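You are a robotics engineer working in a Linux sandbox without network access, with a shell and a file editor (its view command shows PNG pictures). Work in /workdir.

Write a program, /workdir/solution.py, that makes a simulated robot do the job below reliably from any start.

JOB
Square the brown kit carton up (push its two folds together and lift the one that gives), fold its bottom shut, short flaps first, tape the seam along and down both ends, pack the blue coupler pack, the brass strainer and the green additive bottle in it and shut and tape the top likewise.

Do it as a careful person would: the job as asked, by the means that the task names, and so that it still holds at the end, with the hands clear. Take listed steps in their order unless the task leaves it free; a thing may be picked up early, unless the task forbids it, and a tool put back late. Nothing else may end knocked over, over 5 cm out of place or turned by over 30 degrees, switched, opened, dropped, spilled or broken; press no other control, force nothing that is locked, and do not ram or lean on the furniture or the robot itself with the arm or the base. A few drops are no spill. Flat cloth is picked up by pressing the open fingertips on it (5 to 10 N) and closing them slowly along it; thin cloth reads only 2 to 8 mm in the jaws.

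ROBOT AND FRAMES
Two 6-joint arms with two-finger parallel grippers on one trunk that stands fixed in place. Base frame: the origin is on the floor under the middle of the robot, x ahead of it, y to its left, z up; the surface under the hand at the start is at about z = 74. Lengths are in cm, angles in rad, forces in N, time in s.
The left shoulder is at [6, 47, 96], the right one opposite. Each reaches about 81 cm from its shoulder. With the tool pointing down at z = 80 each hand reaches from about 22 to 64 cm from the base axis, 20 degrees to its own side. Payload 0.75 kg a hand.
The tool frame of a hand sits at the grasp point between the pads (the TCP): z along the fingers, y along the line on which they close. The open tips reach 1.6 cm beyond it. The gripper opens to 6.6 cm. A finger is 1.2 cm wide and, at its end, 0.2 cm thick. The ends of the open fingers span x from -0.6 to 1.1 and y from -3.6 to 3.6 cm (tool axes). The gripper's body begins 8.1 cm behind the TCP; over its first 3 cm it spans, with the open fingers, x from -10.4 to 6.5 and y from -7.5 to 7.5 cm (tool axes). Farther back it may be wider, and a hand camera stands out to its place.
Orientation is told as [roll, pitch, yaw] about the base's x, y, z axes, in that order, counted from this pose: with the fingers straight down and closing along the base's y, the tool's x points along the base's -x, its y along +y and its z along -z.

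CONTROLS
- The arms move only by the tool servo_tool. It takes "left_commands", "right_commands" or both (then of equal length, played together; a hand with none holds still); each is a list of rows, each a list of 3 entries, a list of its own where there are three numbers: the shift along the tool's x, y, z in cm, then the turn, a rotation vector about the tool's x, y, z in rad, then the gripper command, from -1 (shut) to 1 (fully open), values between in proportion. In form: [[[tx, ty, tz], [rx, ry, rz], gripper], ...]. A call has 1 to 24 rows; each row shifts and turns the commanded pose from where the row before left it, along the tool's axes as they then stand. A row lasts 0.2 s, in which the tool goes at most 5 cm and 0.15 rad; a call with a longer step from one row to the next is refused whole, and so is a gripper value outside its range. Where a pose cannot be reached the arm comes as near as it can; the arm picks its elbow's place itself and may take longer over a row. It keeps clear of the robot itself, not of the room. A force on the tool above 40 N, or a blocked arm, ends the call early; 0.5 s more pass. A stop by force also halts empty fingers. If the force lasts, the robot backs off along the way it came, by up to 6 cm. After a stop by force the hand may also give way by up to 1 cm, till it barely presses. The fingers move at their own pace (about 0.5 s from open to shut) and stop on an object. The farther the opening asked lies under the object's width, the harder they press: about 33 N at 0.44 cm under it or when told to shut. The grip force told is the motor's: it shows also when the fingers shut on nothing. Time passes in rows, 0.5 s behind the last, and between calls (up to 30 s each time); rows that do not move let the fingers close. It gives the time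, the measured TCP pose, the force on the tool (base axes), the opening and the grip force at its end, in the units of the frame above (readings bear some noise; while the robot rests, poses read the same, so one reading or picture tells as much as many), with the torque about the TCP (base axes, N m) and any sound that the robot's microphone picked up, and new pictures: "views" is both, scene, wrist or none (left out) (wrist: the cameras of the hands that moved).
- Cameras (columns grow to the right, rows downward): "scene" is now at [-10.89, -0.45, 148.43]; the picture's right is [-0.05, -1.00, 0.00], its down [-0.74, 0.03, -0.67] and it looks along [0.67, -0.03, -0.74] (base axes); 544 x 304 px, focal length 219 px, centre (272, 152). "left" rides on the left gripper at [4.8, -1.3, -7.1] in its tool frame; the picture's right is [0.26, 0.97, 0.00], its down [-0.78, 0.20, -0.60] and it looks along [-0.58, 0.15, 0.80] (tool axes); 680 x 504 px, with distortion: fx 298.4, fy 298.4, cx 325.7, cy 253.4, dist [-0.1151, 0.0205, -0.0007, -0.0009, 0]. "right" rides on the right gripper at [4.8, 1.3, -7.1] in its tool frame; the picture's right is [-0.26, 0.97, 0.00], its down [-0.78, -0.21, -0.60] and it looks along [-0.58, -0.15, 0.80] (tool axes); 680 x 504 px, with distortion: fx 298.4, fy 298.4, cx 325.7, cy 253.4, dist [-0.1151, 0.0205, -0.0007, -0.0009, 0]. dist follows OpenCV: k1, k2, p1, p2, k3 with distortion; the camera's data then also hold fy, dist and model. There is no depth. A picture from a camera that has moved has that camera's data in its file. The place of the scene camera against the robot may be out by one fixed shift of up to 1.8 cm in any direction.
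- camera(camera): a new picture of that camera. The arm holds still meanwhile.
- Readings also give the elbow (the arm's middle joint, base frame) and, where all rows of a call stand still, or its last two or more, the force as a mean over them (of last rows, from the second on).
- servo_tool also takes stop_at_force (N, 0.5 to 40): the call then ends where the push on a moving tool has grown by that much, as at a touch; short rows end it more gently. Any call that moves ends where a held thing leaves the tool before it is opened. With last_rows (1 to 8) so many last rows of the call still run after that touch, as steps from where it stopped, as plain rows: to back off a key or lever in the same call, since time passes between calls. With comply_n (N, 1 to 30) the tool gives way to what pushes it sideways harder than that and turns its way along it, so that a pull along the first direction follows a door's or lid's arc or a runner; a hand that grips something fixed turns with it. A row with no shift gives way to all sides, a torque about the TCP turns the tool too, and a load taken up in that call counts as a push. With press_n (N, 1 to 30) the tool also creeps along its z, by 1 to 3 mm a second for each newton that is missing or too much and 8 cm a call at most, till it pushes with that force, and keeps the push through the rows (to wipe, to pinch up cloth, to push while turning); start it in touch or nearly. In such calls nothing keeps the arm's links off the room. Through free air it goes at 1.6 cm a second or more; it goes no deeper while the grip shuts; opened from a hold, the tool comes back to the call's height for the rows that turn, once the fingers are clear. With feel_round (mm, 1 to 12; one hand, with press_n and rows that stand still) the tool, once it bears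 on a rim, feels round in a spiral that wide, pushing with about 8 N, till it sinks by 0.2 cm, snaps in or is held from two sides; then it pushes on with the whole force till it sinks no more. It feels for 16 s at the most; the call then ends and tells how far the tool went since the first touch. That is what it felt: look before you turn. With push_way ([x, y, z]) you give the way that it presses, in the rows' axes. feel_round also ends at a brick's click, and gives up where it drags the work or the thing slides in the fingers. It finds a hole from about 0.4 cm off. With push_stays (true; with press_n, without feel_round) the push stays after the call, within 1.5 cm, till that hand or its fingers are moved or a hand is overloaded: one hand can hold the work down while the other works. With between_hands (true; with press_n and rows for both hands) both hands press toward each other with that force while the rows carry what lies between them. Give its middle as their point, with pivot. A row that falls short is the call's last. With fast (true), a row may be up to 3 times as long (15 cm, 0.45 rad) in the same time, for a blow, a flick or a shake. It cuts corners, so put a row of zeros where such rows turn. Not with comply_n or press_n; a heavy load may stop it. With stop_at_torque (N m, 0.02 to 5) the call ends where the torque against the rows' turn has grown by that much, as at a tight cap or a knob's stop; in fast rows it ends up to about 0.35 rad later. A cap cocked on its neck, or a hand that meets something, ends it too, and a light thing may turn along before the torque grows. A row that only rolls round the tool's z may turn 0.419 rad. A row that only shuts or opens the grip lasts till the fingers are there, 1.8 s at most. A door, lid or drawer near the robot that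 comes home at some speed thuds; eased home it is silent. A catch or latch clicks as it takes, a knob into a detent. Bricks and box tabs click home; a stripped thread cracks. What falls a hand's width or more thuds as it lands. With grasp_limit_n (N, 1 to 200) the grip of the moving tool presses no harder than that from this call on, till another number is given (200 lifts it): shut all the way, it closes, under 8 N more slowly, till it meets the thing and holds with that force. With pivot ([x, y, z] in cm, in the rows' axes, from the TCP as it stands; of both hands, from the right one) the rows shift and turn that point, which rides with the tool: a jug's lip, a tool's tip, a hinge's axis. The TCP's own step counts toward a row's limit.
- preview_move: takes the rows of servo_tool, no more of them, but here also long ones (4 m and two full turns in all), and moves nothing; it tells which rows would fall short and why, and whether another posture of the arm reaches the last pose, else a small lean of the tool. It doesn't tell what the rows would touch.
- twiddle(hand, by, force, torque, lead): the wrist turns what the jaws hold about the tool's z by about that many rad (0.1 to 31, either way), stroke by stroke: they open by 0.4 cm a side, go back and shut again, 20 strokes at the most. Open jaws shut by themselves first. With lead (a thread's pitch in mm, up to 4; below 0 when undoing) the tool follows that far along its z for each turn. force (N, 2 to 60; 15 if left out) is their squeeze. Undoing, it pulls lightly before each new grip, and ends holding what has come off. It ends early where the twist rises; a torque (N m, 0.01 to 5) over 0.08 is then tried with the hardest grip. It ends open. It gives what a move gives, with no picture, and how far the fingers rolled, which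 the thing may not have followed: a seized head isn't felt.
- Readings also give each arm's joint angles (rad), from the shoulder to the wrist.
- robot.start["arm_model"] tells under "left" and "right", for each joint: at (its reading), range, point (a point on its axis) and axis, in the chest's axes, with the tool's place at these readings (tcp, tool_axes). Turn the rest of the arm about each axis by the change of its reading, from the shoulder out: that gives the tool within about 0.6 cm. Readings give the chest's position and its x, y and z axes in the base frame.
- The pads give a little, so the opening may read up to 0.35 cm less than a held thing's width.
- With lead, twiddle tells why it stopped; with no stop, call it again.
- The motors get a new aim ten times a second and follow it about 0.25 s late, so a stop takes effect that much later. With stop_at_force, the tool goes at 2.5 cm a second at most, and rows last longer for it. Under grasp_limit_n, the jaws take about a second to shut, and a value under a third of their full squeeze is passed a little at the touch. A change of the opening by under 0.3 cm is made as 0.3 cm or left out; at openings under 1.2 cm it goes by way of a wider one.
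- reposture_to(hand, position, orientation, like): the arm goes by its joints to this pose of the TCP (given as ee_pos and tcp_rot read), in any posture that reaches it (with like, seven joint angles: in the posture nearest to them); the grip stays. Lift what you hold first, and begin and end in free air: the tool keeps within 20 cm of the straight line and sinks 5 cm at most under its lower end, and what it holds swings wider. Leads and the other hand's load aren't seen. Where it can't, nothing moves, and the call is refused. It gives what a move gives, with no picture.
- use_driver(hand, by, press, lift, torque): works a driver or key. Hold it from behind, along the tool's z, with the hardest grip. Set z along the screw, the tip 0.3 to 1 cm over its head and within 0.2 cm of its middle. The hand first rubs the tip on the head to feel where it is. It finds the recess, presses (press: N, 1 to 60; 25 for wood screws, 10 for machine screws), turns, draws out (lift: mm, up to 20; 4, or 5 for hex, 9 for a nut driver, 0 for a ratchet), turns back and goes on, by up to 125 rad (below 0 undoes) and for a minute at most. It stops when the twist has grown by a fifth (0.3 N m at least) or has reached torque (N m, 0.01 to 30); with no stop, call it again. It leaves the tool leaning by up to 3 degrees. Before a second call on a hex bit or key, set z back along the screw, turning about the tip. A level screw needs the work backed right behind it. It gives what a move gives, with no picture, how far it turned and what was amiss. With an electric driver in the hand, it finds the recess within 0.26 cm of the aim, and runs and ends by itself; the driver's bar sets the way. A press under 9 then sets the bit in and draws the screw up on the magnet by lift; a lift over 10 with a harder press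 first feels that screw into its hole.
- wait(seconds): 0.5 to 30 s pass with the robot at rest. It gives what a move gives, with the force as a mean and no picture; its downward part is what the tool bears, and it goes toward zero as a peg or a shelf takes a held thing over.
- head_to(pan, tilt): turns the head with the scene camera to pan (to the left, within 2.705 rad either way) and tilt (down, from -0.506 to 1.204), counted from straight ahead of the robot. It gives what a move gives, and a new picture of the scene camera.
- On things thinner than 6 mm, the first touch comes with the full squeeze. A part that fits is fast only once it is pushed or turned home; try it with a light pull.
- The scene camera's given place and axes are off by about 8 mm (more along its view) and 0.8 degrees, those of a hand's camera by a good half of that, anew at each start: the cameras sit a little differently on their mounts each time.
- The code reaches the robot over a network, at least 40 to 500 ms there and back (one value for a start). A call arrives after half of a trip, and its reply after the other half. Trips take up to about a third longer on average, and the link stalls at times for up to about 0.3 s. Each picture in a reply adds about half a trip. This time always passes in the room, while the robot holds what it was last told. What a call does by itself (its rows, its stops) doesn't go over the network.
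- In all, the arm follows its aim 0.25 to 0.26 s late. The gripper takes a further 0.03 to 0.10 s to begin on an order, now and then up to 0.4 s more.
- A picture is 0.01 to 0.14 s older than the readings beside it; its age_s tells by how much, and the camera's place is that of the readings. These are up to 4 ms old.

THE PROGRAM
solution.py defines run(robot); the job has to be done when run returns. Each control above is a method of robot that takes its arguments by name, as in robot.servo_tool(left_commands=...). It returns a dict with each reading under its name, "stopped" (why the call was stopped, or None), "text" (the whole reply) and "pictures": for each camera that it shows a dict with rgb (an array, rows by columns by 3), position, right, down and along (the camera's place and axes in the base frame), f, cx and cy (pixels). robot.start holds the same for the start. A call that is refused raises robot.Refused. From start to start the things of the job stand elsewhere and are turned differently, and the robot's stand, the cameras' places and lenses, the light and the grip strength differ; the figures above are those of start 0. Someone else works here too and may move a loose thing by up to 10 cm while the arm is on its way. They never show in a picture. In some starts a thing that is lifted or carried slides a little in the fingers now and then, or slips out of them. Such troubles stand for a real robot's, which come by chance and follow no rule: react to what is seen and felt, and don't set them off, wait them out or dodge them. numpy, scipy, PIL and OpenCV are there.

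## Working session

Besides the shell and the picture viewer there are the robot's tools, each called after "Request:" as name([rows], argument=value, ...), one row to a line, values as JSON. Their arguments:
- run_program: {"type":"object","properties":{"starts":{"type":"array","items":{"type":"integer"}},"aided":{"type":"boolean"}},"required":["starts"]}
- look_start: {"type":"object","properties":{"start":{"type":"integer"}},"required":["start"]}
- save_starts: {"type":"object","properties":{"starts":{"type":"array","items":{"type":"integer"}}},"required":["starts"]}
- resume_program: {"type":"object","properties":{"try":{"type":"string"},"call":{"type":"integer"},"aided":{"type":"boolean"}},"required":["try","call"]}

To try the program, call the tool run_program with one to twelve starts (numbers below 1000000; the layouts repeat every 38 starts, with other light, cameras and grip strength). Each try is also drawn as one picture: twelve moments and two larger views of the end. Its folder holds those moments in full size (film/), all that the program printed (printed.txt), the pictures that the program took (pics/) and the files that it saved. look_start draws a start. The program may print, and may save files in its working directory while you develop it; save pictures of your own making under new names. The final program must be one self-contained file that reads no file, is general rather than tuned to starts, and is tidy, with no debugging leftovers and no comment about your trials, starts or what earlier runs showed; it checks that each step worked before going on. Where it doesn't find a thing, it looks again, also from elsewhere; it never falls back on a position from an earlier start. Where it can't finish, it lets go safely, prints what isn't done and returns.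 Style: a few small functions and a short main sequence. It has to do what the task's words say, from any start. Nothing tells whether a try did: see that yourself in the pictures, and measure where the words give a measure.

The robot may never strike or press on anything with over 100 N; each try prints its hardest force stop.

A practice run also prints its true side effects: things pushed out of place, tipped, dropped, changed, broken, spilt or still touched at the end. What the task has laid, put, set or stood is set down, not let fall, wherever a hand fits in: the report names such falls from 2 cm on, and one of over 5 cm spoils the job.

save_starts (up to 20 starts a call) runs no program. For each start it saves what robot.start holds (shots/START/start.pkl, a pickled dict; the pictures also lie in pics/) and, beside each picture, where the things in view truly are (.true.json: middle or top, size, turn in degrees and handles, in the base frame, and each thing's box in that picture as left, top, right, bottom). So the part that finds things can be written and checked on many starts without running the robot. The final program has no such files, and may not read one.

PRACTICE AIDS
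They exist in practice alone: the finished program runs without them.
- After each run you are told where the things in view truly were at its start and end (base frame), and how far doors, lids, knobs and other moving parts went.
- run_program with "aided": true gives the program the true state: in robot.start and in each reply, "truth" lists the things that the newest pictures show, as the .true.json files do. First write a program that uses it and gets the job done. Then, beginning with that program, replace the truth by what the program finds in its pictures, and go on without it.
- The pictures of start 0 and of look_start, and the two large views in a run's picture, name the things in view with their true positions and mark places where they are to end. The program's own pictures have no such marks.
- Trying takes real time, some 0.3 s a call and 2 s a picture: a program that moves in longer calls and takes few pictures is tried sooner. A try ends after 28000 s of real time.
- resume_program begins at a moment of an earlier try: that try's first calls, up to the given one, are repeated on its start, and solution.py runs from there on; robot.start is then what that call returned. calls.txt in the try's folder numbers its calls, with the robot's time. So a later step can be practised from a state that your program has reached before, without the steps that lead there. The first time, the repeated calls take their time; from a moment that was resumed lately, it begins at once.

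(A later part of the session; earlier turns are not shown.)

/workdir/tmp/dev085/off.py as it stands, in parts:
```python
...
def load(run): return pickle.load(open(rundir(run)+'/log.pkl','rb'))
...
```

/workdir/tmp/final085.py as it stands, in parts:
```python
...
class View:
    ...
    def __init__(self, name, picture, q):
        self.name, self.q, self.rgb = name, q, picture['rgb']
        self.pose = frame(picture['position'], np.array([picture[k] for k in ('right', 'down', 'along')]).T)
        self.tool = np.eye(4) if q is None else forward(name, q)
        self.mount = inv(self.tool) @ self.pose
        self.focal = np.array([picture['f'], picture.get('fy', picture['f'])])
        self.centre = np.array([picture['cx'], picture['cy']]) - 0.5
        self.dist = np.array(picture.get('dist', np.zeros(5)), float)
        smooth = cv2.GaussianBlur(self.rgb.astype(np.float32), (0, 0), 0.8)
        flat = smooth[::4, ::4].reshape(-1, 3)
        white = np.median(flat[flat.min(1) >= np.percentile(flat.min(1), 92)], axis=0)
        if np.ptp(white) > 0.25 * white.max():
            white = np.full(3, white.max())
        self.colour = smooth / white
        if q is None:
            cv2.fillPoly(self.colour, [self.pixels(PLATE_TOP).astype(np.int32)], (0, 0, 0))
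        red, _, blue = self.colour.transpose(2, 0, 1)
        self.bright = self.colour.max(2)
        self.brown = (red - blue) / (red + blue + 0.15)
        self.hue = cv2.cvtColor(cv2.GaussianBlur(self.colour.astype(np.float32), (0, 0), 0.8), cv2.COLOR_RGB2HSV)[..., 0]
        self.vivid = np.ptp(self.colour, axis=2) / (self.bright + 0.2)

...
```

Request:
run_program(starts=[236,237,238,239,240,241,242,243,244,245,246,247])

```text
start 236: the program ran to its end; ended at 878 s after 401 calls; force stops 0; side effects: none; picture: runs/085_start236/film.png
truly, at the start (base frame, cm): brown kit carton middle [36.3, -10.7, 74.2], turned -57.0 degrees; blue coupler pack middle [41.8, 11.8, 75.7], turned -65.0 degrees; brown kit carton inside top [32.1, -13.4, 81.8], turned -57.0 degrees; brass strainer middle [31.4, 10.9, 75.2], turned 66.0 degrees; green additive bottle middle [57.5, -1.2, 77.9], turned 2.0 degrees; brown kit carton back bottom flap middle [36.6, -28.4, 75.1], turned to 0.0 degrees (shut 90.0, open 0.0); brown kit carton back wall middle [44.5, -23.3, 75.1], turned to 178.0 degrees (shut 90.0, open 0.0); brown kit carton front bottom flap middle [28.4, -15.9, 74.2], turned to 0.0 degrees (shut 90.0, open 0.0); brown kit carton left bottom flap middle [26.8, -12.7, 74.8], turned to 0.0 degrees (shut 90.0, open 0.0); brown kit carton left wall middle [34.4, -7.8, 74.8], turned to 2.0 degrees (shut 90.0, open 0.0); brown kit carton back top flap middle [52.3, -18.2, 75.1], turned to 0.0 degrees (shut 90.0, open 0.0); brown kit carton left top flap middle [41.9, -2.9, 74.8], turned to 0.0 degrees (shut 90.0, open 0.0); brown kit carton front top flap middle [44.1, -5.6, 74.2], turned to 0.0 degrees (shut 90.0, open 0.0); red tape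 gun middle [41.4, -48.8, 76.9], turned 5.0 degrees; leaflet middle [71.9, -8.9, 87.3], turned -88.0 degrees
truly, at the end (base frame, cm): brown kit carton middle [35.2, -12.4, 79.7], turned 153.0 degrees; blue coupler pack middle [42.1, -8.6, 76.4], turned -114.0 degrees; brown kit carton inside top [38.8, -5.5, 74.8], turned 153.0 degrees; brass strainer middle [33.9, -6.1, 75.8], turned -25.0 degrees; green additive bottle middle [37.9, -1.5, 78.5], turned -29.0 degrees; red tape gun middle [42.1, -49.1, 76.9], turned 5.0 degrees; brown kit carton front top flap middle [37.0, -9.0, 85.3], turned to 90.6 degrees (shut 90.0, open 0.0); brown kit carton left top flap middle [45.1, -9.0, 83.9], turned to 105.0 degrees (shut 90.0, open 0.0); brown kit carton left wall middle [48.4, -10.5, 79.7], turned to 87.5 degrees (shut 90.0, open 0.0)
truly, parts that move: brown kit carton back bottom flap turns from 90 (shut) to 0 (open) degrees: 0 at the start, 0 to 90.6 on the way, 90 at the end; brown kit carton back wall turns from 90 (shut) to 0 (open) degrees: 178 at the start, 45 to 178 on the way, 92.5 at the end; brown kit carton front bottom flap turns from 90 (shut) to 0 (open) degrees: 0 at the start, 0 to 90.6 on the way, 90 at the end; brown kit carton left bottom flap turns from 90 (shut) to 0 (open) degrees: 0 at the start, 0 to 161.3 on the way, 89.7 at the end; brown kit carton left wall turns from 90 (shut) to 0 (open) degrees: 2 at the start, 2 to 135 on the way, 87.5 at the end; brown kit carton back top flap turns from 90 (shut) to 0 (open) degrees: 0 at the start, -98.7 to 90.4 on the way, 90.4 at the end; brown kit carton left top flap turns from 90 (shut) to 0 (open) degrees: 0 at the start, 0 to 172 on the way, 105 at the end; brown kit carton front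 top flap turns from 90 (shut) to 0 (open) degrees: 0 at the start, -99.4 to 90.7 on the way, 90.6 at the end
Trouble: the short flaps do not fold in.
The carton is packed and taped.

start 237: the program ran to its end; ended at 784 s after 384 calls; force stops 0; side effects: none; picture: runs/085_start237/film.png
truly, at the start (base frame, cm): brown kit carton middle [38.5, -9.7, 74.2], turned -72.0 degrees; blue coupler pack middle [43.6, 9.9, 75.7], turned 85.0 degrees; brown kit carton inside top [33.7, -11.2, 81.8], turned -72.0 degrees; brass strainer middle [29.8, 9.4, 75.2], turned -158.0 degrees; green additive bottle middle [47.5, 20.5, 77.9], turned 177.0 degrees; brown kit carton left bottom flap middle [28.8, -9.1, 74.8], turned to 0.0 degrees (shut 90.0, open 0.0); brown kit carton front bottom flap middle [29.5, -12.6, 74.2], turned to 0.0 degrees (shut 90.0, open 0.0); brown kit carton left wall middle [37.4, -6.4, 74.8], turned to 2.0 degrees (shut 90.0, open 0.0); brown kit carton back bottom flap middle [34.1, -26.8, 75.1], turned to 0.0 degrees (shut 90.0, open 0.0); brown kit carton back wall middle [43.1, -24.0, 75.1], turned to 178.0 degrees (shut 90.0, open 0.0); brown kit carton left top flap middle [46.0, -3.6, 74.8], turned to 0.0 degrees (shut 90.0, open 0.0); brown kit carton front top flap middle [47.4, -6.8, 74.2], turned to 0.0 degrees (shut 90.0, open 0.0); brown kit carton back top flap middle [52.0, -21.1, 75.1], turned to 0.0 degrees (shut 90.0, open 0.0)
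truly, at the end (base frame, cm): brown kit carton middle [34.6, -12.0, 79.7], turned 151.0 degrees; blue coupler pack middle [41.6, -8.2, 76.4], turned 62.0 degrees; brown kit carton inside top [38.3, -5.2, 74.8], turned 151.0 degrees; brass strainer middle [33.4, -6.3, 75.8], turned 153.0 degrees; green additive bottle middle [38.0, -2.3, 78.3], turned -116.0 degrees; red tape gun middle [42.6, -54.3, 76.9], turned 6.0 degrees; brown kit carton front top flap middle [36.4, -8.6, 85.3], turned to 90.5 degrees (shut 90.0, open 0.0); brown kit carton left top flap middle [44.4, -8.8, 84.2], turned to 101.0 degrees (shut 90.0, open 0.0); brown kit carton left wall middle [47.8, -10.5, 79.7], turned to 87.4 degrees (shut 90.0, open 0.0); leaflet middle [74.5, -31.4, 87.3], turned -108.0 degrees
truly, parts that move: brown kit carton left bottom flap turns from 90 (shut) to 0 (open) degrees: 0 at the start, 0 to 164 on the way, 89.7 at the end; brown kit carton front bottom flap turns from 90 (shut) to 0 (open) degrees: 0 at the start, 0 to 90.5 on the way, 90 at the end; brown kit carton left wall turns from 90 (shut) to 0 (open) degrees: 2 at the start, 2 to 135 on the way, 87.4 at the end; brown kit carton back bottom flap turns from 90 (shut) to 0 (open) degrees: 0 at the start, 0 to 90.5 on the way, 90 at the end; brown kit carton back wall turns from 90 (shut) to 0 (open) degrees: 178 at the start, 45 to 178 on the way, 92.6 at the end; brown kit carton left top flap turns from 90 (shut) to 0 (open) degrees: 0 at the start, 0 to 168.8 on the way, 101 at the end; brown kit carton front top flap turns from 90 (shut) to 0 (open) degrees: 0 at the start, -99.7 to 90.6 on the way, 90.5 at the end; brown kit carton back top flap turns from 90 (shut) to 0 (open) degrees: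 0 at the start, -96.6 to 90.5 on the way, 90.5 at the end
Trouble: the blue coupler pack has been moved.
The carton is packed and taped.

start 238: the program ran to its end; ended at 940 s after 460 calls; force stops 0; side effects: none; picture: runs/085_start238/film.png
truly, at the start (base frame, cm): brown kit carton middle [33.5, -4.5, 74.2], turned -59.0 degrees; blue coupler pack middle [47.4, 25.7, 75.7], turned -142.0 degrees; brown kit carton inside top [29.3, -7.1, 81.8], turned -59.0 degrees; brass strainer middle [32.2, 23.9, 75.2], turned -14.0 degrees; green additive bottle middle [36.7, 15.9, 77.9], turned 124.0 degrees; brown kit carton left wall middle [31.7, -1.5, 74.8], turned to 2.0 degrees (shut 90.0, open 0.0); brown kit carton front bottom flap middle [25.5, -9.4, 74.2], turned to 0.0 degrees (shut 90.0, open 0.0); brown kit carton left bottom flap middle [24.0, -6.2, 74.8], turned to 0.0 degrees (shut 90.0, open 0.0); brown kit carton back wall middle [41.4, -17.3, 75.1], turned to 178.0 degrees (shut 90.0, open 0.0); brown kit carton left top flap middle [39.4, 3.2, 74.8], turned to 0.0 degrees (shut 90.0, open 0.0); brown kit carton front top flap middle [41.6, 0.4, 74.2], turned to 0.0 degrees (shut 90.0, open 0.0); brown kit carton back bottom flap middle [33.4, -22.2, 75.1], turned to 0.0 degrees (shut 90.0, open 0.0); brown kit carton back top flap middle [49.4, -12.4, 75.1], turned to 0.0 degrees (shut 90.0, open 0.0); leaflet middle [73.6, -15.3, 87.3], turned -99.0 degrees; red tape gun middle [41.4, -43.8, 76.9], turned 5.0 degrees
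truly, at the end (base frame, cm): brown kit carton middle [34.7, -12.5, 79.7], turned 152.0 degrees; blue coupler pack middle [41.7, -8.7, 76.4], turned -117.0 degrees; brown kit carton inside top [38.3, -5.7, 74.8], turned 152.0 degrees; brass strainer middle [33.2, -6.7, 75.8], turned -26.0 degrees; green additive bottle middle [38.1, -2.8, 78.2], turned -111.0 degrees; red tape gun middle [41.9, -43.6, 76.9], turned 6.0 degrees; brown kit carton front top flap middle [36.5, -9.1, 85.3], turned to 90.4 degrees (shut 90.0, open 0.0); brown kit carton left top flap middle [44.5, -9.2, 84.4], turned to 97.4 degrees (shut 90.0, open 0.0); brown kit carton left wall middle [47.9, -10.8, 79.7], turned to 87.5 degrees (shut 90.0, open 0.0)
truly, parts that move: brown kit carton left wall turns from 90 (shut) to 0 (open) degrees: 2 at the start, 2 to 135 on the way, 87.5 at the end; brown kit carton front bottom flap turns from 90 (shut) to 0 (open) degrees: 0 at the start, 0 to 90.5 on the way, 90 at the end; brown kit carton left bottom flap turns from 90 (shut) to 0 (open) degrees: 0 at the start, 0 to 166 on the way, 89.7 at the end; brown kit carton back wall turns from 90 (shut) to 0 (open) degrees: 178 at the start, 45 to 178 on the way, 92.5 at the end; brown kit carton left top flap turns from 90 (shut) to 0 (open) degrees: 0 at the start, 0 to 172 on the way, 97.4 at the end; brown kit carton front top flap turns from 90 (shut) to 0 (open) degrees: 0 at the start, -100.6 to 90.5 on the way, 90.4 at the end; brown kit carton back bottom flap turns from 90 (shut) to 0 (open) degrees: 0 at the start, 0 to 90.5 on the way, 90 at the end; brown kit carton back top flap turns from 90 (shut) to 0 (open) degrees: 0 at the start, -94.7 to 90.4 on the way, 90.4 at the end
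Trouble: the tape does not cover the seam and both ends.
The carton is packed and taped.

start 239: the program ran to its end; ended at 1304 s after 568 calls; force stops 0; side effects: none; picture: runs/085_start239/film.png
truly, at the start (base frame, cm): brown kit carton middle [42.3, -8.9, 74.2], turned -89.0 degrees; blue coupler pack middle [39.0, 12.6, 75.7], turned 75.0 degrees; brown kit carton inside top [37.4, -9.0, 81.8], turned -89.0 degrees; brass strainer middle [34.1, 25.1, 75.2], turned 104.0 degrees; green additive bottle middle [54.7, 11.5, 77.9], turned 18.0 degrees; brown kit carton front bottom flap middle [33.0, -9.1, 74.2], turned to 0.0 degrees (shut 90.0, open 0.0); brown kit carton left bottom flap middle [33.3, -5.5, 74.8], turned to 0.0 degrees (shut 90.0, open 0.0); brown kit carton back bottom flap middle [33.2, -24.0, 75.1], turned to 0.0 degrees (shut 90.0, open 0.0); brown kit carton left wall middle [42.3, -5.4, 74.8], turned to 2.0 degrees (shut 90.0, open 0.0); brown kit carton back wall middle [42.5, -23.9, 75.1], turned to 178.0 degrees (shut 90.0, open 0.0); brown kit carton left top flap middle [51.3, -5.3, 74.8], turned to 0.0 degrees (shut 90.0, open 0.0); brown kit carton front top flap middle [51.7, -8.8, 74.2], turned to 0.0 degrees (shut 90.0, open 0.0); brown kit carton back top flap middle [51.9, -23.8, 75.1], turned to 0.0 degrees (shut 90.0, open 0.0); red tape gun middle [46.4, -43.8, 76.9], turned 5.0 degrees
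truly, at the end (base frame, cm): brown kit carton middle [35.0, -12.3, 79.7], turned 152.0 degrees; blue coupler pack middle [41.9, -7.9, 76.4], turned 64.0 degrees; brown kit carton inside top [38.7, -5.6, 74.8], turned 152.0 degrees; brass strainer middle [33.3, -6.3, 75.8], turned 152.0 degrees; green additive bottle middle [38.3, -2.7, 78.2], turned 63.0 degrees; red tape gun middle [48.1, -44.1, 76.9], turned 7.0 degrees; brown kit carton front top flap middle [36.9, -8.9, 85.3], turned to 90.3 degrees (shut 90.0, open 0.0); brown kit carton left top flap middle [44.8, -9.1, 84.6], turned to 94.4 degrees (shut 90.0, open 0.0); brown kit carton left wall middle [48.2, -10.7, 79.7], turned to 87.4 degrees (shut 90.0, open 0.0)
truly, parts that move: brown kit carton front bottom flap turns from 90 (shut) to 0 (open) degrees: 0 at the start, 0 to 90.4 on the way, 90 at the end; brown kit carton left bottom flap turns from 90 (shut) to 0 (open) degrees: 0 at the start, 0 to 166.1 on the way, 89.7 at the end; brown kit carton back bottom flap turns from 90 (shut) to 0 (open) degrees: 0 at the start, 0 to 90.4 on the way, 90 at the end; brown kit carton left wall turns from 90 (shut) to 0 (open) degrees: 2 at the start, 2 to 135 on the way, 87.4 at the end; brown kit carton back wall turns from 90 (shut) to 0 (open) degrees: 178 at the start, 45 to 178 on the way, 92.6 at the end; brown kit carton left top flap turns from 90 (shut) to 0 (open) degrees: 0 at the start, 0 to 162.3 on the way, 94.4 at the end; brown kit carton front top flap turns from 90 (shut) to 0 (open) degrees: 0 at the start, -100.6 to 90.4 on the way, 90.3 at the end; brown kit carton back top flap turns from 90 (shut) to 0 (open) degrees: 0 at the start, -95.5 to 90.4 on the way, 90.4 at the end
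Trouble: the brass strainer has been moved.
Trouble: the tape does not cover the seam and both ends.
Trouble: the tape does not cover the seam and both ends.
The carton is packed and taped.

start 240: the program ran to its end; ended at 848 s after 374 calls; force stops 0; side effects: none; picture: runs/085_start240/film.png
truly, at the start (base frame, cm): brown kit carton middle [42.0, -21.1, 74.2], turned -107.0 degrees; blue coupler pack middle [53.9, 2.1, 75.7], turned 137.0 degrees; brown kit carton inside top [37.3, -19.6, 81.8], turned -107.0 degrees; brass strainer middle [43.9, -1.2, 75.2], turned 12.0 degrees; green additive bottle middle [36.3, 5.1, 77.9], turned -37.0 degrees; brown kit carton back wall middle [37.7, -35.4, 75.1], turned to 178.0 degrees (shut 90.0, open 0.0); brown kit carton back bottom flap middle [28.7, -32.7, 75.1], turned to 0.0 degrees (shut 90.0, open 0.0); brown kit carton back top flap middle [46.7, -38.1, 75.1], turned to 0.0 degrees (shut 90.0, open 0.0); brown kit carton front bottom flap middle [33.0, -18.4, 74.2], turned to 0.0 degrees (shut 90.0, open 0.0); brown kit carton left wall middle [43.0, -17.7, 74.8], turned to 2.0 degrees (shut 90.0, open 0.0); brown kit carton left bottom flap middle [34.4, -15.1, 74.8], turned to 0.0 degrees (shut 90.0, open 0.0); brown kit carton front top flap middle [51.0, -23.8, 74.2], turned to 0.0 degrees (shut 90.0, open 0.0); brown kit carton left top flap middle [51.7, -20.3, 74.8], turned to 0.0 degrees (shut 90.0, open 0.0); red tape gun middle [46.4, -58.8, 76.9], turned 5.0 degrees; leaflet middle [72.1, -26.0, 87.3], turned -89.0 degrees
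truly, at the end (base frame, cm): brown kit carton middle [34.3, -12.7, 79.7], turned 153.0 degrees; blue coupler pack middle [41.3, -8.2, 76.4], turned 62.0 degrees; brown kit carton inside top [37.8, -5.9, 74.8], turned 153.0 degrees; brass strainer middle [33.0, -5.8, 75.8], turned -28.0 degrees; green additive bottle middle [38.0, -1.4, 78.3], turned 62.0 degrees; red tape gun middle [47.0, -59.7, 76.9], turned 6.0 degrees; brown kit carton front top flap middle [36.0, -9.3, 85.3], turned to 90.4 degrees (shut 90.0, open 0.0); brown kit carton left top flap middle [44.0, -9.3, 84.4], turned to 98.1 degrees (shut 90.0, open 0.0); brown kit carton left wall middle [47.4, -10.8, 79.7], turned to 87.4 degrees (shut 90.0, open 0.0); leaflet middle [72.1, -26.0, 87.3], turned -89.0 degrees
truly, parts that move: brown kit carton back wall turns from 90 (shut) to 0 (open) degrees: 178 at the start, 45 to 178 on the way, 92.6 at the end; brown kit carton back bottom flap turns from 90 (shut) to 0 (open) degrees: 0 at the start, 0 to 90.4 on the way, 90 at the end; brown kit carton back top flap turns from 90 (shut) to 0 (open) degrees: 0 at the start, -100.1 to 90.6 on the way, 90.5 at the end; brown kit carton front bottom flap turns from 90 (shut) to 0 (open) degrees: 0 at the start, 0 to 90.5 on the way, 90 at the end; brown kit carton left wall turns from 90 (shut) to 0 (open) degrees: 2 at the start, 2 to 135 on the way, 87.4 at the end; brown kit carton left bottom flap turns from 90 (shut) to 0 (open) degrees: 0 at the start, 0 to 165.2 on the way, 89.7 at the end; brown kit carton front top flap turns from 90 (shut) to 0 (open) degrees: 0 at the start, -98.7 to 90.5 on the way, 90.4 at the end; brown kit carton left top flap turns from 90 (shut) to 0 (open) degrees: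 0 at the start, 0 to 164.4 on the way, 98.1 at the end
The carton is packed and taped.

start 241: the program ran to its end; ended at 968 s after 391 calls; force stops 0; side effects: none; picture: runs/085_start241/film.png
truly, at the start (base frame, cm): brown kit carton middle [45.0, -17.5, 74.2], turned -90.0 degrees; blue coupler pack middle [51.5, 1.6, 75.7], turned -94.0 degrees; brown kit carton inside top [40.0, -17.5, 81.8], turned -90.0 degrees; brass strainer middle [36.9, 3.1, 75.2], turned -90.0 degrees; green additive bottle middle [61.1, 6.7, 77.9], turned -62.0 degrees; brown kit carton back bottom flap middle [35.6, -32.5, 75.1], turned to 0.0 degrees (shut 90.0, open 0.0); brown kit carton back wall middle [45.0, -32.5, 75.1], turned to 178.0 degrees (shut 90.0, open 0.0); brown kit carton back top flap middle [54.4, -32.5, 75.1], turned to 0.0 degrees (shut 90.0, open 0.0); brown kit carton front bottom flap middle [35.6, -17.5, 74.2], turned to 0.0 degrees (shut 90.0, open 0.0); brown kit carton left bottom flap middle [36.0, -14.0, 74.8], turned to 0.0 degrees (shut 90.0, open 0.0); brown kit carton left wall middle [45.0, -14.0, 74.8], turned to 2.0 degrees (shut 90.0, open 0.0); brown kit carton front top flap middle [54.4, -17.5, 74.2], turned to 0.0 degrees (shut 90.0, open 0.0); brown kit carton left top flap middle [54.0, -14.0, 74.8], turned to 0.0 degrees (shut 90.0, open 0.0); red tape gun middle [46.4, -58.8, 76.9], turned 5.0 degrees
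truly, at the end (base frame, cm): brown kit carton middle [34.1, -12.6, 79.7], turned 153.0 degrees; blue coupler pack middle [41.5, -8.8, 76.4], turned -117.0 degrees; brown kit carton inside top [37.6, -5.7, 74.8], turned 153.0 degrees; brass strainer middle [33.1, -6.8, 75.8], turned 156.0 degrees; green additive bottle middle [37.6, -2.7, 78.2], turned -116.0 degrees; red tape gun middle [47.1, -59.7, 76.9], turned 7.0 degrees; brown kit carton front top flap middle [35.8, -9.2, 85.3], turned to 90.5 degrees (shut 90.0, open 0.0); brown kit carton left top flap middle [43.8, -9.1, 84.3], turned to 100.0 degrees (shut 90.0, open 0.0); brown kit carton left wall middle [47.3, -10.7, 79.7], turned to 87.4 degrees (shut 90.0, open 0.0)
truly, parts that move: brown kit carton back bottom flap turns from 90 (shut) to 0 (open) degrees: 0 at the start, 0 to 90.5 on the way, 90 at the end; brown kit carton back wall turns from 90 (shut) to 0 (open) degrees: 178 at the start, 45 to 178 on the way, 92.6 at the end; brown kit carton back top flap turns from 90 (shut) to 0 (open) degrees: 0 at the start, -93.4 to 90.4 on the way, 90.3 at the end; brown kit carton front bottom flap turns from 90 (shut) to 0 (open) degrees: 0 at the start, 0 to 90.5 on the way, 90 at the end; brown kit carton left bottom flap turns from 90 (shut) to 0 (open) degrees: 0 at the start, 0 to 162.4 on the way, 89.7 at the end; brown kit carton left wall turns from 90 (shut) to 0 (open) degrees: 2 at the start, 2 to 135 on the way, 87.4 at the end; brown kit carton front top flap turns from 90 (shut) to 0 (open) degrees: 0 at the start, -102.6 to 90.6 on the way, 90.5 at the end; brown kit carton left top flap turns from 90 (shut) to 0 (open) degrees: 0 at the start, 0 to 167.1 on the way, 100 at the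 end
Trouble: an arm was stopped on its way.
The carton is packed and taped.

start 242: the program ran to its end; ended at 872 s after 389 calls; force stops 0; side effects: none; picture: runs/085_start242/film.png
truly, at the start (base frame, cm): brown kit carton middle [38.9, 4.8, 74.2], turned -61.0 degrees; blue coupler pack middle [48.3, 31.0, 75.7], turned -74.0 degrees; brown kit carton inside top [34.5, 2.4, 81.8], turned -61.0 degrees; brass strainer middle [39.2, 26.5, 75.2], turned 99.0 degrees; green additive bottle middle [53.8, 15.1, 77.9], turned 168.0 degrees; brown kit carton left bottom flap middle [29.3, 3.5, 74.8], turned to 0.0 degrees (shut 90.0, open 0.0); brown kit carton front bottom flap middle [30.6, 0.3, 74.2], turned to 0.0 degrees (shut 90.0, open 0.0); brown kit carton left wall middle [37.2, 7.8, 74.8], turned to 2.0 degrees (shut 90.0, open 0.0); brown kit carton back bottom flap middle [37.8, -12.9, 75.1], turned to 0.0 degrees (shut 90.0, open 0.0); brown kit carton back wall middle [46.1, -8.4, 75.1], turned to 178.0 degrees (shut 90.0, open 0.0); brown kit carton left top flap middle [45.1, 12.1, 74.8], turned to 0.0 degrees (shut 90.0, open 0.0); brown kit carton front top flap middle [47.1, 9.2, 74.2], turned to 0.0 degrees (shut 90.0, open 0.0); brown kit carton back top flap middle [54.3, -3.9, 75.1], turned to 0.0 degrees (shut 90.0, open 0.0)
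truly, at the end (base frame, cm): brown kit carton middle [34.6, -13.0, 79.7], turned 152.0 degrees; blue coupler pack middle [41.3, -9.1, 76.4], turned -117.0 degrees; brown kit carton inside top [38.2, -6.2, 74.8], turned 152.0 degrees; brass strainer middle [33.0, -6.5, 75.8], turned 151.0 degrees; green additive bottle middle [38.0, -2.7, 78.2], turned -113.0 degrees; red tape gun middle [40.7, -48.7, 76.9], turned 5.0 degrees; brown kit carton front top flap middle [36.4, -9.6, 85.3], turned to 90.5 degrees (shut 90.0, open 0.0); brown kit carton left top flap middle [44.5, -9.7, 84.2], turned to 100.3 degrees (shut 90.0, open 0.0); brown kit carton left wall middle [47.8, -11.4, 79.7], turned to 87.8 degrees (shut 90.0, open 0.0)
truly, parts that move: brown kit carton left bottom flap turns from 90 (shut) to 0 (open) degrees: 0 at the start, 0 to 163.8 on the way, 89.7 at the end; brown kit carton front bottom flap turns from 90 (shut) to 0 (open) degrees: 0 at the start, 0 to 90.6 on the way, 90 at the end; brown kit carton left wall turns from 90 (shut) to 0 (open) degrees: 2 at the start, 2 to 135 on the way, 87.8 at the end; brown kit carton back bottom flap turns from 90 (shut) to 0 (open) degrees: 0 at the start, 0 to 90.6 on the way, 90 at the end; brown kit carton back wall turns from 90 (shut) to 0 (open) degrees: 178 at the start, 45 to 178 on the way, 92.2 at the end; brown kit carton left top flap turns from 90 (shut) to 0 (open) degrees: 0 at the start, 0 to 166.7 on the way, 100.3 at the end; brown kit carton front top flap turns from 90 (shut) to 0 (open) degrees: 0 at the start, -99.4 to 90.6 on the way, 90.5 at the end; brown kit carton back top flap turns from 90 (shut) to 0 (open) degrees: 0 at the start, -96.7 to 90.5 on the way, 90.5 at the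 end
Trouble: an arm was stopped on its way.
The carton is packed and taped.

start 243: the program ran to its end; ended at 865 s after 398 calls; force stops 0; side effects: none; picture: runs/085_start243/film.png
truly, at the start (base frame, cm): brown kit carton middle [51.0, -18.0, 74.2], turned -94.0 degrees; blue coupler pack middle [48.9, 5.8, 75.7], turned -127.0 degrees; brown kit carton inside top [46.0, -17.7, 81.8], turned -94.0 degrees; brass strainer middle [36.8, 7.6, 75.2], turned -141.0 degrees; green additive bottle middle [32.9, -5.2, 77.9], turned -38.0 degrees; brown kit carton back wall middle [50.0, -32.9, 75.1], turned to 178.0 degrees (shut 90.0, open 0.0); brown kit carton back bottom flap middle [40.6, -32.3, 75.1], turned to 0.0 degrees (shut 90.0, open 0.0); brown kit carton back top flap middle [59.3, -33.6, 75.1], turned to 0.0 degrees (shut 90.0, open 0.0); brown kit carton left bottom flap middle [42.3, -13.9, 74.8], turned to 0.0 degrees (shut 90.0, open 0.0); red tape gun middle [46.4, -63.8, 76.9], turned 5.0 degrees; brown kit carton front bottom flap middle [41.6, -17.4, 74.2], turned to 0.0 degrees (shut 90.0, open 0.0); brown kit carton left wall middle [51.2, -14.5, 74.8], turned to 2.0 degrees (shut 90.0, open 0.0); brown kit carton front top flap middle [60.4, -18.6, 74.2], turned to 0.0 degrees (shut 90.0, open 0.0); brown kit carton left top flap middle [60.2, -15.1, 74.8], turned to 0.0 degrees (shut 90.0, open 0.0); leaflet middle [79.4, -24.0, 87.3], turned -80.0 degrees
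truly, at the end (base frame, cm): brown kit carton middle [34.4, -12.2, 79.7], turned 152.0 degrees; blue coupler pack middle [41.4, -8.6, 76.4], turned -117.0 degrees; brown kit carton inside top [38.0, -5.4, 74.8], turned 152.0 degrees; brass strainer middle [33.1, -6.7, 75.8], turned 153.0 degrees; green additive bottle middle [37.8, -2.2, 78.3], turned 63.0 degrees; red tape gun middle [46.2, -63.0, 76.9], turned 8.0 degrees; brown kit carton front top flap middle [36.2, -8.8, 85.3], turned to 90.5 degrees (shut 90.0, open 0.0); brown kit carton left top flap middle [44.2, -8.9, 84.3], turned to 99.6 degrees (shut 90.0, open 0.0); brown kit carton left wall middle [47.6, -10.5, 79.7], turned to 87.4 degrees (shut 90.0, open 0.0)
truly, parts that move: brown kit carton back wall turns from 90 (shut) to 0 (open) degrees: 178 at the start, 45 to 178 on the way, 92.6 at the end; brown kit carton back bottom flap turns from 90 (shut) to 0 (open) degrees: 0 at the start, 0 to 90.5 on the way, 90 at the end; brown kit carton back top flap turns from 90 (shut) to 0 (open) degrees: 0 at the start, -96.5 to 90.6 on the way, 90.6 at the end; brown kit carton left bottom flap turns from 90 (shut) to 0 (open) degrees: 0 at the start, 0 to 162.4 on the way, 89.7 at the end; brown kit carton front bottom flap turns from 90 (shut) to 0 (open) degrees: 0 at the start, 0 to 90.5 on the way, 90 at the end; brown kit carton left wall turns from 90 (shut) to 0 (open) degrees: 2 at the start, 2 to 135 on the way, 87.4 at the end; brown kit carton front top flap turns from 90 (shut) to 0 (open) degrees: 0 at the start, -100.8 to 90.6 on the way, 90.5 at the end; brown kit carton left top flap turns from 90 (shut) to 0 (open) degrees: 0 at the start, 0 to 165.6 on the way, 99.6 at the end
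Trouble: an arm was stopped on its way.
The carton is packed and taped.

start 244: the program ran to its end; ended at 829 s after 419 calls; force stops 0; side effects: none; picture: runs/085_start244/film.png
truly, at the start (base frame, cm): brown kit carton middle [50.2, -11.0, 74.2], turned -88.0 degrees; blue coupler pack middle [35.2, 5.9, 75.7], turned -16.0 degrees; brown kit carton inside top [45.3, -11.2, 81.8], turned -88.0 degrees; brass strainer middle [51.6, 32.6, 75.2], turned -65.0 degrees; green additive bottle middle [57.0, 24.3, 77.9], turned -177.0 degrees; brown kit carton left bottom flap middle [41.1, -7.8, 74.8], turned to 0.0 degrees (shut 90.0, open 0.0); brown kit carton front bottom flap middle [40.8, -11.3, 74.2], turned to 0.0 degrees (shut 90.0, open 0.0); brown kit carton left wall middle [50.1, -7.5, 74.8], turned to 2.0 degrees (shut 90.0, open 0.0); brown kit carton back bottom flap middle [41.4, -26.3, 75.1], turned to 0.0 degrees (shut 90.0, open 0.0); brown kit carton back wall middle [50.7, -26.0, 75.1], turned to 178.0 degrees (shut 90.0, open 0.0); brown kit carton left top flap middle [59.1, -7.2, 74.8], turned to 0.0 degrees (shut 90.0, open 0.0); brown kit carton front top flap middle [59.6, -10.7, 74.2], turned to 0.0 degrees (shut 90.0, open 0.0); brown kit carton back top flap middle [60.1, -25.6, 75.1], turned to 0.0 degrees (shut 90.0, open 0.0); red tape gun middle [46.4, -43.8, 76.9], turned 5.0 degrees
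truly, at the end (base frame, cm): brown kit carton middle [34.6, -12.5, 79.7], turned 152.0 degrees; blue coupler pack middle [41.6, -8.6, 76.4], turned -116.0 degrees; brown kit carton inside top [38.2, -5.7, 74.8], turned 152.0 degrees; brass strainer middle [33.1, -6.6, 75.8], turned -26.0 degrees; green additive bottle middle [38.0, -2.1, 78.2], turned -112.0 degrees; red tape gun middle [47.3, -44.0, 76.9], turned 8.0 degrees; brown kit carton front top flap middle [36.4, -9.1, 85.3], turned to 90.4 degrees (shut 90.0, open 0.0); brown kit carton left top flap middle [44.4, -9.2, 84.3], turned to 98.6 degrees (shut 90.0, open 0.0); brown kit carton left wall middle [47.8, -10.8, 79.7], turned to 87.4 degrees (shut 90.0, open 0.0)
truly, parts that move: brown kit carton left bottom flap turns from 90 (shut) to 0 (open) degrees: 0 at the start, 0 to 170 on the way, 89.7 at the end; brown kit carton front bottom flap turns from 90 (shut) to 0 (open) degrees: 0 at the start, 0 to 90.5 on the way, 90 at the end; brown kit carton left wall turns from 90 (shut) to 0 (open) degrees: 2 at the start, 2 to 135 on the way, 87.4 at the end; brown kit carton back bottom flap turns from 90 (shut) to 0 (open) degrees: 0 at the start, 0 to 90.5 on the way, 90 at the end; brown kit carton back wall turns from 90 (shut) to 0 (open) degrees: 178 at the start, 45 to 178 on the way, 92.6 at the end; brown kit carton left top flap turns from 90 (shut) to 0 (open) degrees: 0 at the start, 0 to 164.1 on the way, 98.6 at the end; brown kit carton front top flap turns from 90 (shut) to 0 (open) degrees: 0 at the start, -100.8 to 90.5 on the way, 90.4 at the end; brown kit carton back top flap turns from 90 (shut) to 0 (open) degrees: 0 at the start, -96.2 to 90.5 on the way, 90.4 at the end
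Trouble: the blue coupler pack has been moved.
Trouble: the tape was not cut.
The carton is packed and taped.

start 245: the program ran to its end; ended at 767 s after 375 calls; force stops 0; side effects: none; picture: runs/085_start245/film.png
truly, at the start (base frame, cm): brown kit carton middle [50.9, -18.9, 74.2], turned -68.0 degrees; blue coupler pack middle [49.8, 19.0, 75.7], turned 82.0 degrees; brown kit carton inside top [46.3, -20.8, 81.8], turned -68.0 degrees; brass strainer middle [44.6, 0.1, 75.2], turned -58.0 degrees; green additive bottle middle [32.7, -7.4, 77.9], turned -50.0 degrees; brown kit carton back bottom flap middle [47.8, -36.3, 75.1], turned to 0.0 degrees (shut 90.0, open 0.0); brown kit carton front bottom flap middle [42.2, -22.4, 74.2], turned to 0.0 degrees (shut 90.0, open 0.0); brown kit carton left bottom flap middle [41.2, -19.0, 74.8], turned to 0.0 degrees (shut 90.0, open 0.0); brown kit carton back wall middle [56.5, -32.8, 75.1], turned to 178.0 degrees (shut 90.0, open 0.0); brown kit carton left wall middle [49.6, -15.6, 74.8], turned to 2.0 degrees (shut 90.0, open 0.0); brown kit carton left top flap middle [57.9, -12.3, 74.8], turned to 0.0 degrees (shut 90.0, open 0.0); brown kit carton back top flap middle [65.2, -29.3, 75.1], turned to 0.0 degrees (shut 90.0, open 0.0); brown kit carton front top flap middle [59.6, -15.4, 74.2], turned to 0.0 degrees (shut 90.0, open 0.0)
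truly, at the end (base frame, cm): brown kit carton middle [34.6, -12.4, 79.7], turned 152.0 degrees; blue coupler pack middle [41.3, -8.6, 76.4], turned 65.0 degrees; brown kit carton inside top [38.2, -5.6, 74.8], turned 152.0 degrees; brass strainer middle [33.1, -5.8, 75.8], turned -29.0 degrees; green additive bottle middle [38.4, -1.4, 78.3], turned 64.0 degrees; red tape gun middle [47.2, -65.0, 76.9], turned 6.0 degrees; brown kit carton front top flap middle [36.4, -9.0, 85.3], turned to 90.6 degrees (shut 90.0, open 0.0); brown kit carton left top flap middle [44.4, -9.1, 84.1], turned to 101.9 degrees (shut 90.0, open 0.0); brown kit carton left wall middle [47.8, -10.6, 79.7], turned to 87.4 degrees (shut 90.0, open 0.0)
truly, parts that move: brown kit carton back bottom flap turns from 90 (shut) to 0 (open) degrees: 0 at the start, 0 to 90.5 on the way, 90 at the end; brown kit carton front bottom flap turns from 90 (shut) to 0 (open) degrees: 0 at the start, 0 to 90.5 on the way, 90 at the end; brown kit carton left bottom flap turns from 90 (shut) to 0 (open) degrees: 0 at the start, 0 to 165.9 on the way, 89.7 at the end; brown kit carton back wall turns from 90 (shut) to 0 (open) degrees: 178 at the start, 45 to 178 on the way, 92.6 at the end; brown kit carton left wall turns from 90 (shut) to 0 (open) degrees: 2 at the start, 2 to 135 on the way, 87.4 at the end; brown kit carton left top flap turns from 90 (shut) to 0 (open) degrees: 0 at the start, 0 to 167.8 on the way, 101.9 at the end; brown kit carton back top flap turns from 90 (shut) to 0 (open) degrees: 0 at the start, -101 to 90.6 on the way, 90.6 at the end; brown kit carton front top flap turns from 90 (shut) to 0 (open) degrees: 0 at the start, -98.7 to 90.6 on the way, 90.6 at the end
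The carton is packed and taped.

start 246: the program ran to its end; ended at 772 s after 368 calls; force stops 0; side effects: none; picture: runs/085_start246/film.png
truly, at the start (base frame, cm): brown kit carton middle [30.3, -10.6, 74.2], turned -87.0 degrees; blue coupler pack middle [61.8, 16.9, 75.7], turned -153.0 degrees; brown kit carton inside top [25.3, -10.8, 81.8], turned -87.0 degrees; brass strainer middle [35.0, 12.4, 75.2], turned 16.0 degrees; green additive bottle middle [51.4, -6.9, 77.9], turned 47.0 degrees; brown kit carton back top flap middle [40.5, -25.0, 75.1], turned to 0.0 degrees (shut 90.0, open 0.0); brown kit carton back wall middle [31.1, -25.5, 75.1], turned to 178.0 degrees (shut 90.0, open 0.0); brown kit carton front top flap middle [39.7, -10.0, 74.2], turned to 0.0 degrees (shut 90.0, open 0.0); brown kit carton back bottom flap middle [21.8, -26.1, 75.1], turned to 0.0 degrees (shut 90.0, open 0.0); brown kit carton left top flap middle [39.1, -6.5, 74.8], turned to 0.0 degrees (shut 90.0, open 0.0); brown kit carton left wall middle [30.1, -7.1, 74.8], turned to 2.0 degrees (shut 90.0, open 0.0); brown kit carton left bottom flap middle [21.1, -7.6, 74.8], turned to 0.0 degrees (shut 90.0, open 0.0); leaflet middle [69.7, -12.5, 87.3], turned -80.0 degrees
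truly, at the end (base frame, cm): brown kit carton middle [35.2, -12.9, 79.7], turned 153.0 degrees; blue coupler pack middle [42.2, -9.6, 76.4], turned -118.0 degrees; brown kit carton inside top [38.7, -6.1, 74.8], turned 153.0 degrees; brass strainer middle [33.7, -7.6, 75.8], turned -28.0 degrees; green additive bottle middle [38.5, -3.2, 78.3], turned 64.0 degrees; red tape gun middle [41.1, -59.8, 76.9], turned 5.0 degrees; brown kit carton front top flap middle [36.9, -9.5, 85.3], turned to 90.4 degrees (shut 90.0, open 0.0); brown kit carton left top flap middle [44.9, -9.5, 84.6], turned to 95.1 degrees (shut 90.0, open 0.0); brown kit carton left wall middle [48.4, -11.1, 79.7], turned to 87.6 degrees (shut 90.0, open 0.0)
truly, parts that move: brown kit carton back top flap turns from 90 (shut) to 0 (open) degrees: 0 at the start, -89.6 to 90.4 on the way, 90.4 at the end; brown kit carton back wall turns from 90 (shut) to 0 (open) degrees: 178 at the start, 45 to 178 on the way, 92.4 at the end; brown kit carton front top flap turns from 90 (shut) to 0 (open) degrees: 0 at the start, -97.1 to 90.5 on the way, 90.4 at the end; brown kit carton back bottom flap turns from 90 (shut) to 0 (open) degrees: 0 at the start, 0 to 90.5 on the way, 90 at the end; brown kit carton left top flap turns from 90 (shut) to 0 (open) degrees: 0 at the start, 0 to 163.3 on the way, 95.1 at the end; brown kit carton left wall turns from 90 (shut) to 0 (open) degrees: 2 at the start, 2 to 135 on the way, 87.6 at the end; brown kit carton left bottom flap turns from 90 (shut) to 0 (open) degrees: 0 at the start, 0 to 158.6 on the way, 89.7 at the end; brown kit carton right top flap turns from 90 (shut) to 0 (open) degrees: -0 at the start, -0 to 163.8 on the way, 93.2 at the end
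The carton is packed and taped.

start 247: the program ran to its end; ended at 896 s after 378 calls; force stops 0; side effects: none; picture: runs/085_start247/film.png
truly, at the start (base frame, cm): brown kit carton middle [40.0, -7.5, 74.2], turned -90.0 degrees; blue coupler pack middle [53.9, 27.3, 75.7], turned -37.0 degrees; brown kit carton inside top [35.0, -7.5, 81.8], turned -90.0 degrees; brass strainer middle [57.4, 8.2, 75.2], turned 121.0 degrees; green additive bottle middle [30.4, 18.5, 77.9], turned 127.0 degrees; brown kit carton left wall middle [40.0, -4.0, 74.8], turned to 2.0 degrees (shut 90.0, open 0.0); brown kit carton left bottom flap middle [31.0, -4.0, 74.8], turned to 0.0 degrees (shut 90.0, open 0.0); brown kit carton left top flap middle [49.0, -4.0, 74.8], turned to 0.0 degrees (shut 90.0, open 0.0); brown kit carton front bottom flap middle [30.6, -7.5, 74.2], turned to 0.0 degrees (shut 90.0, open 0.0); brown kit carton back bottom flap middle [30.6, -22.5, 75.1], turned to 0.0 degrees (shut 90.0, open 0.0); brown kit carton front top flap middle [49.4, -7.5, 74.2], turned to 0.0 degrees (shut 90.0, open 0.0); brown kit carton back wall middle [40.0, -22.5, 75.1], turned to 178.0 degrees (shut 90.0, open 0.0); brown kit carton back top flap middle [49.4, -22.5, 75.1], turned to 0.0 degrees (shut 90.0, open 0.0)
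truly, at the end (base frame, cm): brown kit carton middle [33.8, -12.5, 79.7], turned 151.0 degrees; blue coupler pack middle [40.6, -8.4, 76.4], turned -117.0 degrees; brown kit carton inside top [37.5, -5.7, 74.8], turned 151.0 degrees; brass strainer middle [32.6, -5.5, 75.8], turned -29.0 degrees; green additive bottle middle [37.5, -1.4, 78.3], turned -118.0 degrees; red tape gun middle [42.2, -49.0, 76.9], turned 5.0 degrees; brown kit carton front top flap middle [35.7, -9.1, 85.3], turned to 90.5 degrees (shut 90.0, open 0.0); brown kit carton left top flap middle [43.7, -9.3, 84.2], turned to 100.5 degrees (shut 90.0, open 0.0); brown kit carton left wall middle [47.1, -11.0, 79.7], turned to 87.8 degrees (shut 90.0, open 0.0)
truly, parts that move: brown kit carton left wall turns from 90 (shut) to 0 (open) degrees: 2 at the start, 2 to 135 on the way, 87.8 at the end; brown kit carton left bottom flap turns from 90 (shut) to 0 (open) degrees: 0 at the start, 0 to 168 on the way, 89.7 at the end; brown kit carton left top flap turns from 90 (shut) to 0 (open) degrees: 0 at the start, 0 to 167.2 on the way, 100.5 at the end; brown kit carton front bottom flap turns from 90 (shut) to 0 (open) degrees: 0 at the start, 0 to 90.7 on the way, 90 at the end; brown kit carton back bottom flap turns from 90 (shut) to 0 (open) degrees: 0 at the start, 0 to 90.5 on the way, 90 at the end; brown kit carton front top flap turns from 90 (shut) to 0 (open) degrees: 0 at the start, -102.2 to 90.6 on the way, 90.5 at the end; brown kit carton back wall turns from 90 (shut) to 0 (open) degrees: 178 at the start, 45 to 178 on the way, 92.2 at the end; brown kit carton back top flap turns from 90 (shut) to 0 (open) degrees: 0 at the start, -99.2 to 90.6 on the way, 90.6 at the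 end
The carton is packed and taped.
```

```bash
cd /workdir; cat dev/tails.py; ls runs/085_start239/ runs/085_start239/film; ls runs/085_start239/pics | grep png | tr '\n' ' '
```

```text
# unrolled picture of the seam track: near wall (scene), top (scene), far wall (wrist); 1 cm ticks
exec(open('/workdir/dev/off.py').read())
rows=[]
for run in sys.argv[1:]:
    L=load(run); ns=[n[0] for n in L[0]['notes'] if n[1]=='band']; E={e['n']:e for e in L[1:]}
    for a,b in zip(ns[::2],ns[1::2]):
        st=E[b]['rig']; top=HINGE[globals()[st['shape']]]+.55; S=on_table(*st['carton'][:3])@frame(top*Z)
        vs=View('scene',E[a]['r']['pictures']['scene'],None).correct(st['cal']); vw=View('right',E[b]['r']['pictures']['right'],qq(E[b]['r'],'right')).correct(st['cal'])
        ys=np.arange(-5,5,.08)
        def patch(v,P):
            px=v.pixels(carry(S,P[None]+ys[:,None,None]*Y)).astype(np.float32); return cv2.remap(v.rgb[:,:,::-1].copy(),px[...,0],px[...,1],cv2.INTER_CUBIC)
        d=np.arange(0,12,.08); s=np.arange(-11.36,11.36,.08)
        im=np.hstack([patch(vs,block([-11.36],[0],-d[::-1])),patch(vs,block(s,[0],[0])),patch(vw,block([11.36],[0],-d))])
        for k in range(0,12,1):
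            for x in (149-int(k/.08),150+len(s)+int(k/.08)): im[:(14 if k%5==0 else 7),x]=255
        cv2.putText(im,f'{run} {a}',(200,18),0,.55,(255,255,255),1); rows.append(im)
if len(rows)%2: rows.append(rows[0]*0)
cv2.imwrite('tmp/a.png',np.vstack([np.hstack(rows[i:i+2]) for i in range(0,len(rows),2)]))
runs/085_start239/:
calls.txt
film
film.png
pics
printed.txt
solution.py

runs/085_start239/film:
00_0s.png
01_141s.png
02_410s.png
03_538s.png
04_712s.png
05_827s.png
06_940s.png
07_1101s.png
08_1128s.png
09_1161s.png
10_1290s.png
11_1304s.png
000_left.png 000_right.png 000_scene.png 004_scene.png 005_left.png 005_right.png 007_left.png 007_right.png 008_left.png 008_right.png 010_left.png 010_right.png 011_left.png 011_right.png 013_scene.png 016_scene.png 017_scene.png 018_left.png 019_left.png 031_scene.png 032_left.png 033_left.png 048_scene.png 049_left.png 050_left.png 064_scene.png 067_left.png 068_left.png 088_scene.png 090_scene.png 091_scene.png 100_scene.png 101_scene.png 103_scene.png 123_scene.png 125_scene.png 140_scene.png 143_scene.png 145_scene.png 175_scene.png 182_scene.png 184_right.png 193_scene.png 196_scene.png 243_scene.png 245_scene.png 246_scene.png 247_right.png 256_scene.png 258_scene.png 260_scene.png 261_scene.png 262_right.png 265_scene.png 272_scene.png 274_right.png 280_scene.png 283_scene.png 329_scene.png 331_scene.png 332_scene.png 333_right.png 337_scene.png 351_scene.png 355_scene.png 359_scene.png 362_scene.png 363_scene.png 365_left.png 366_left.png 367_left.png 382_scene.png 383_scene.png 385_left.png 386_left.png 387_left.png 402_scene.png 403_scene.png 405_left.png 407_left.png 408_left.png 409_left.png 424_scene.png 425_scene.png 427_left.png 430_scene.png 432_scene.png 452_scene.png 459_scene.png 461_right.png 468_scene.png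 471_scene.png 521_scene.png 523_scene.png 524_scene.png 525_right.png 534_scene.png 536_scene.png 538_scene.png 539_scene.png 540_right.png 543_scene.png 550_scene.png 552_right.png 558_scene.png 561_scene.png 603_scene.png 605_scene.png 606_scene.png 607_right.png 
```

View /workdir/runs/085_start239/film.png

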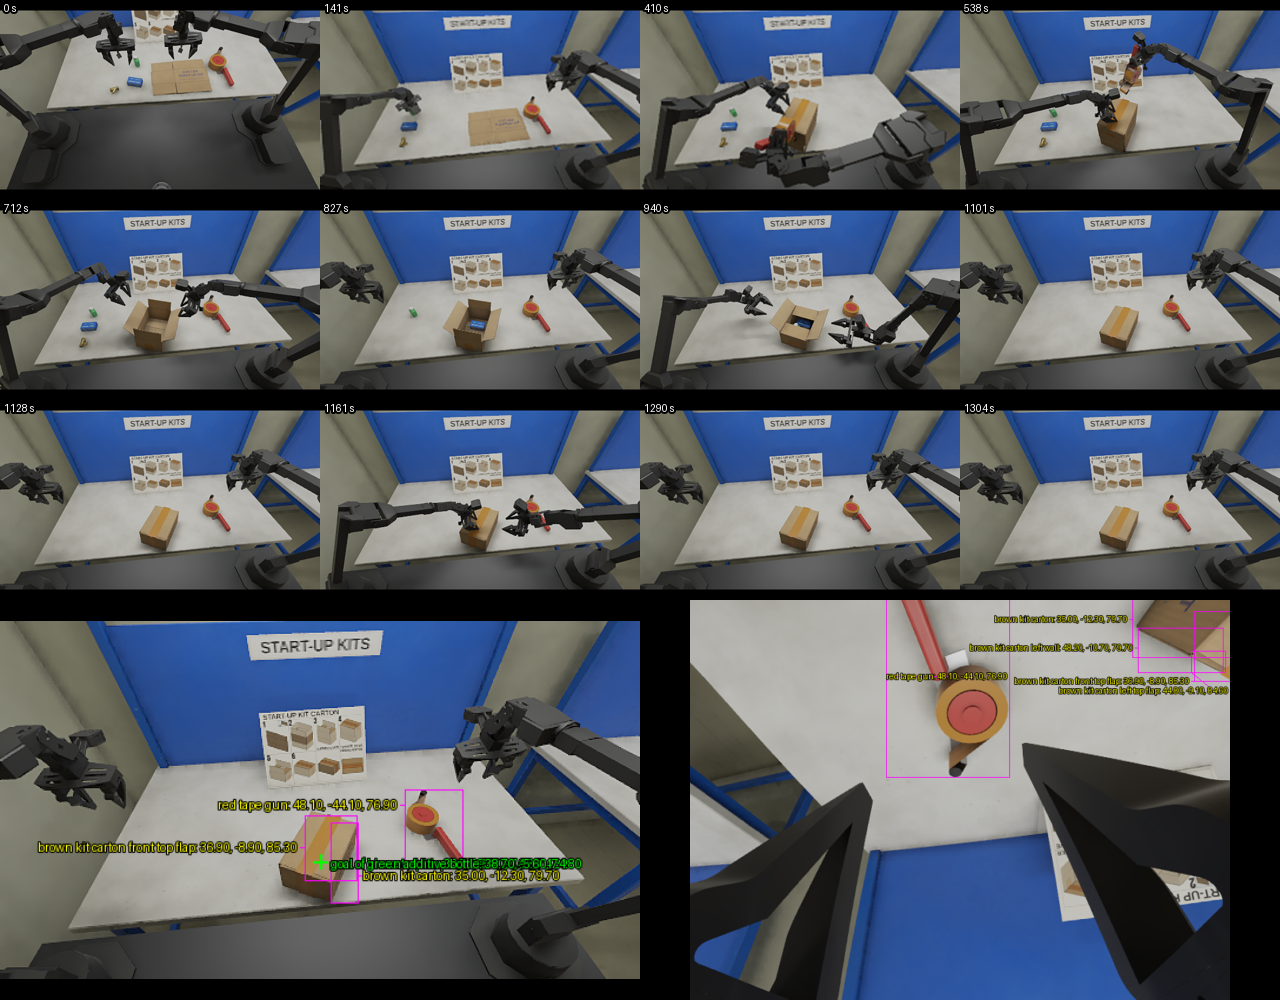

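```bash
cd /workdir && cat > dev/ends.py <<'E'
# usage: ends.py GLOB.. : inspection pictures (scene crop + wrist crop) of plain runs -> tmp/a.png
import sys,glob,os,json,cv2,numpy as np
def px(j,p):
    d=np.array(p)-j['position']; z=d@j['along']; return j['cx']+j['f']*(d@j['right'])/z, j['cy']+j['f']*(d@j['down'])/z
tiles=[]
for d in sorted(sum((glob.glob(a) for a in sys.argv[1:]),[])):
    for f in sorted(glob.glob(d+'/pics/*_right.png')):
        n=int(os.path.basename(f)[:3]); s='%s/pics/%03d_scene'%(d,n-1)
        if n<100 or not(os.path.exists(s+'.png') and os.path.exists('%s/pics/%03d_scene.png'%(d,n-2))): continue
        js,jw=json.load(open(s+'.json')),json.load(open(f[:-3]+'json'))
        top=jw['position'][2]-15
        a=cv2.getRectSubPix(cv2.imread(s+'.png'),(int(js['f']*.42),int(js['f']*.48)),px(js,[36,-5,top-1.5]))
        b=cv2.getRectSubPix(cv2.imread(f),(300,343),px(jw,[48,-10.5,top-3]))
        g=lambda im:np.clip(im*(150/np.percentile(im,60)),0,255).astype(np.uint8)
        t=np.hstack([cv2.resize(g(i),(168,192),interpolation=cv2.INTER_CUBIC) for i in (a,b)])
        cv2.putText(t,'%s:%d'%(d[-3:],n),(2,14),0,.5,(255,0,0),2); tiles.append(t)
while len(tiles)%4: tiles.append(tiles[0]*0)
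cv2.imwrite('tmp/a.png',np.vstack([np.hstack(tiles[i:i+4]) for i in range(0,len(tiles),4)])); print(len(tiles))
E
python dev/ends.py 'runs/085_start23*' 'runs/085_start240'
```

```text
16
```

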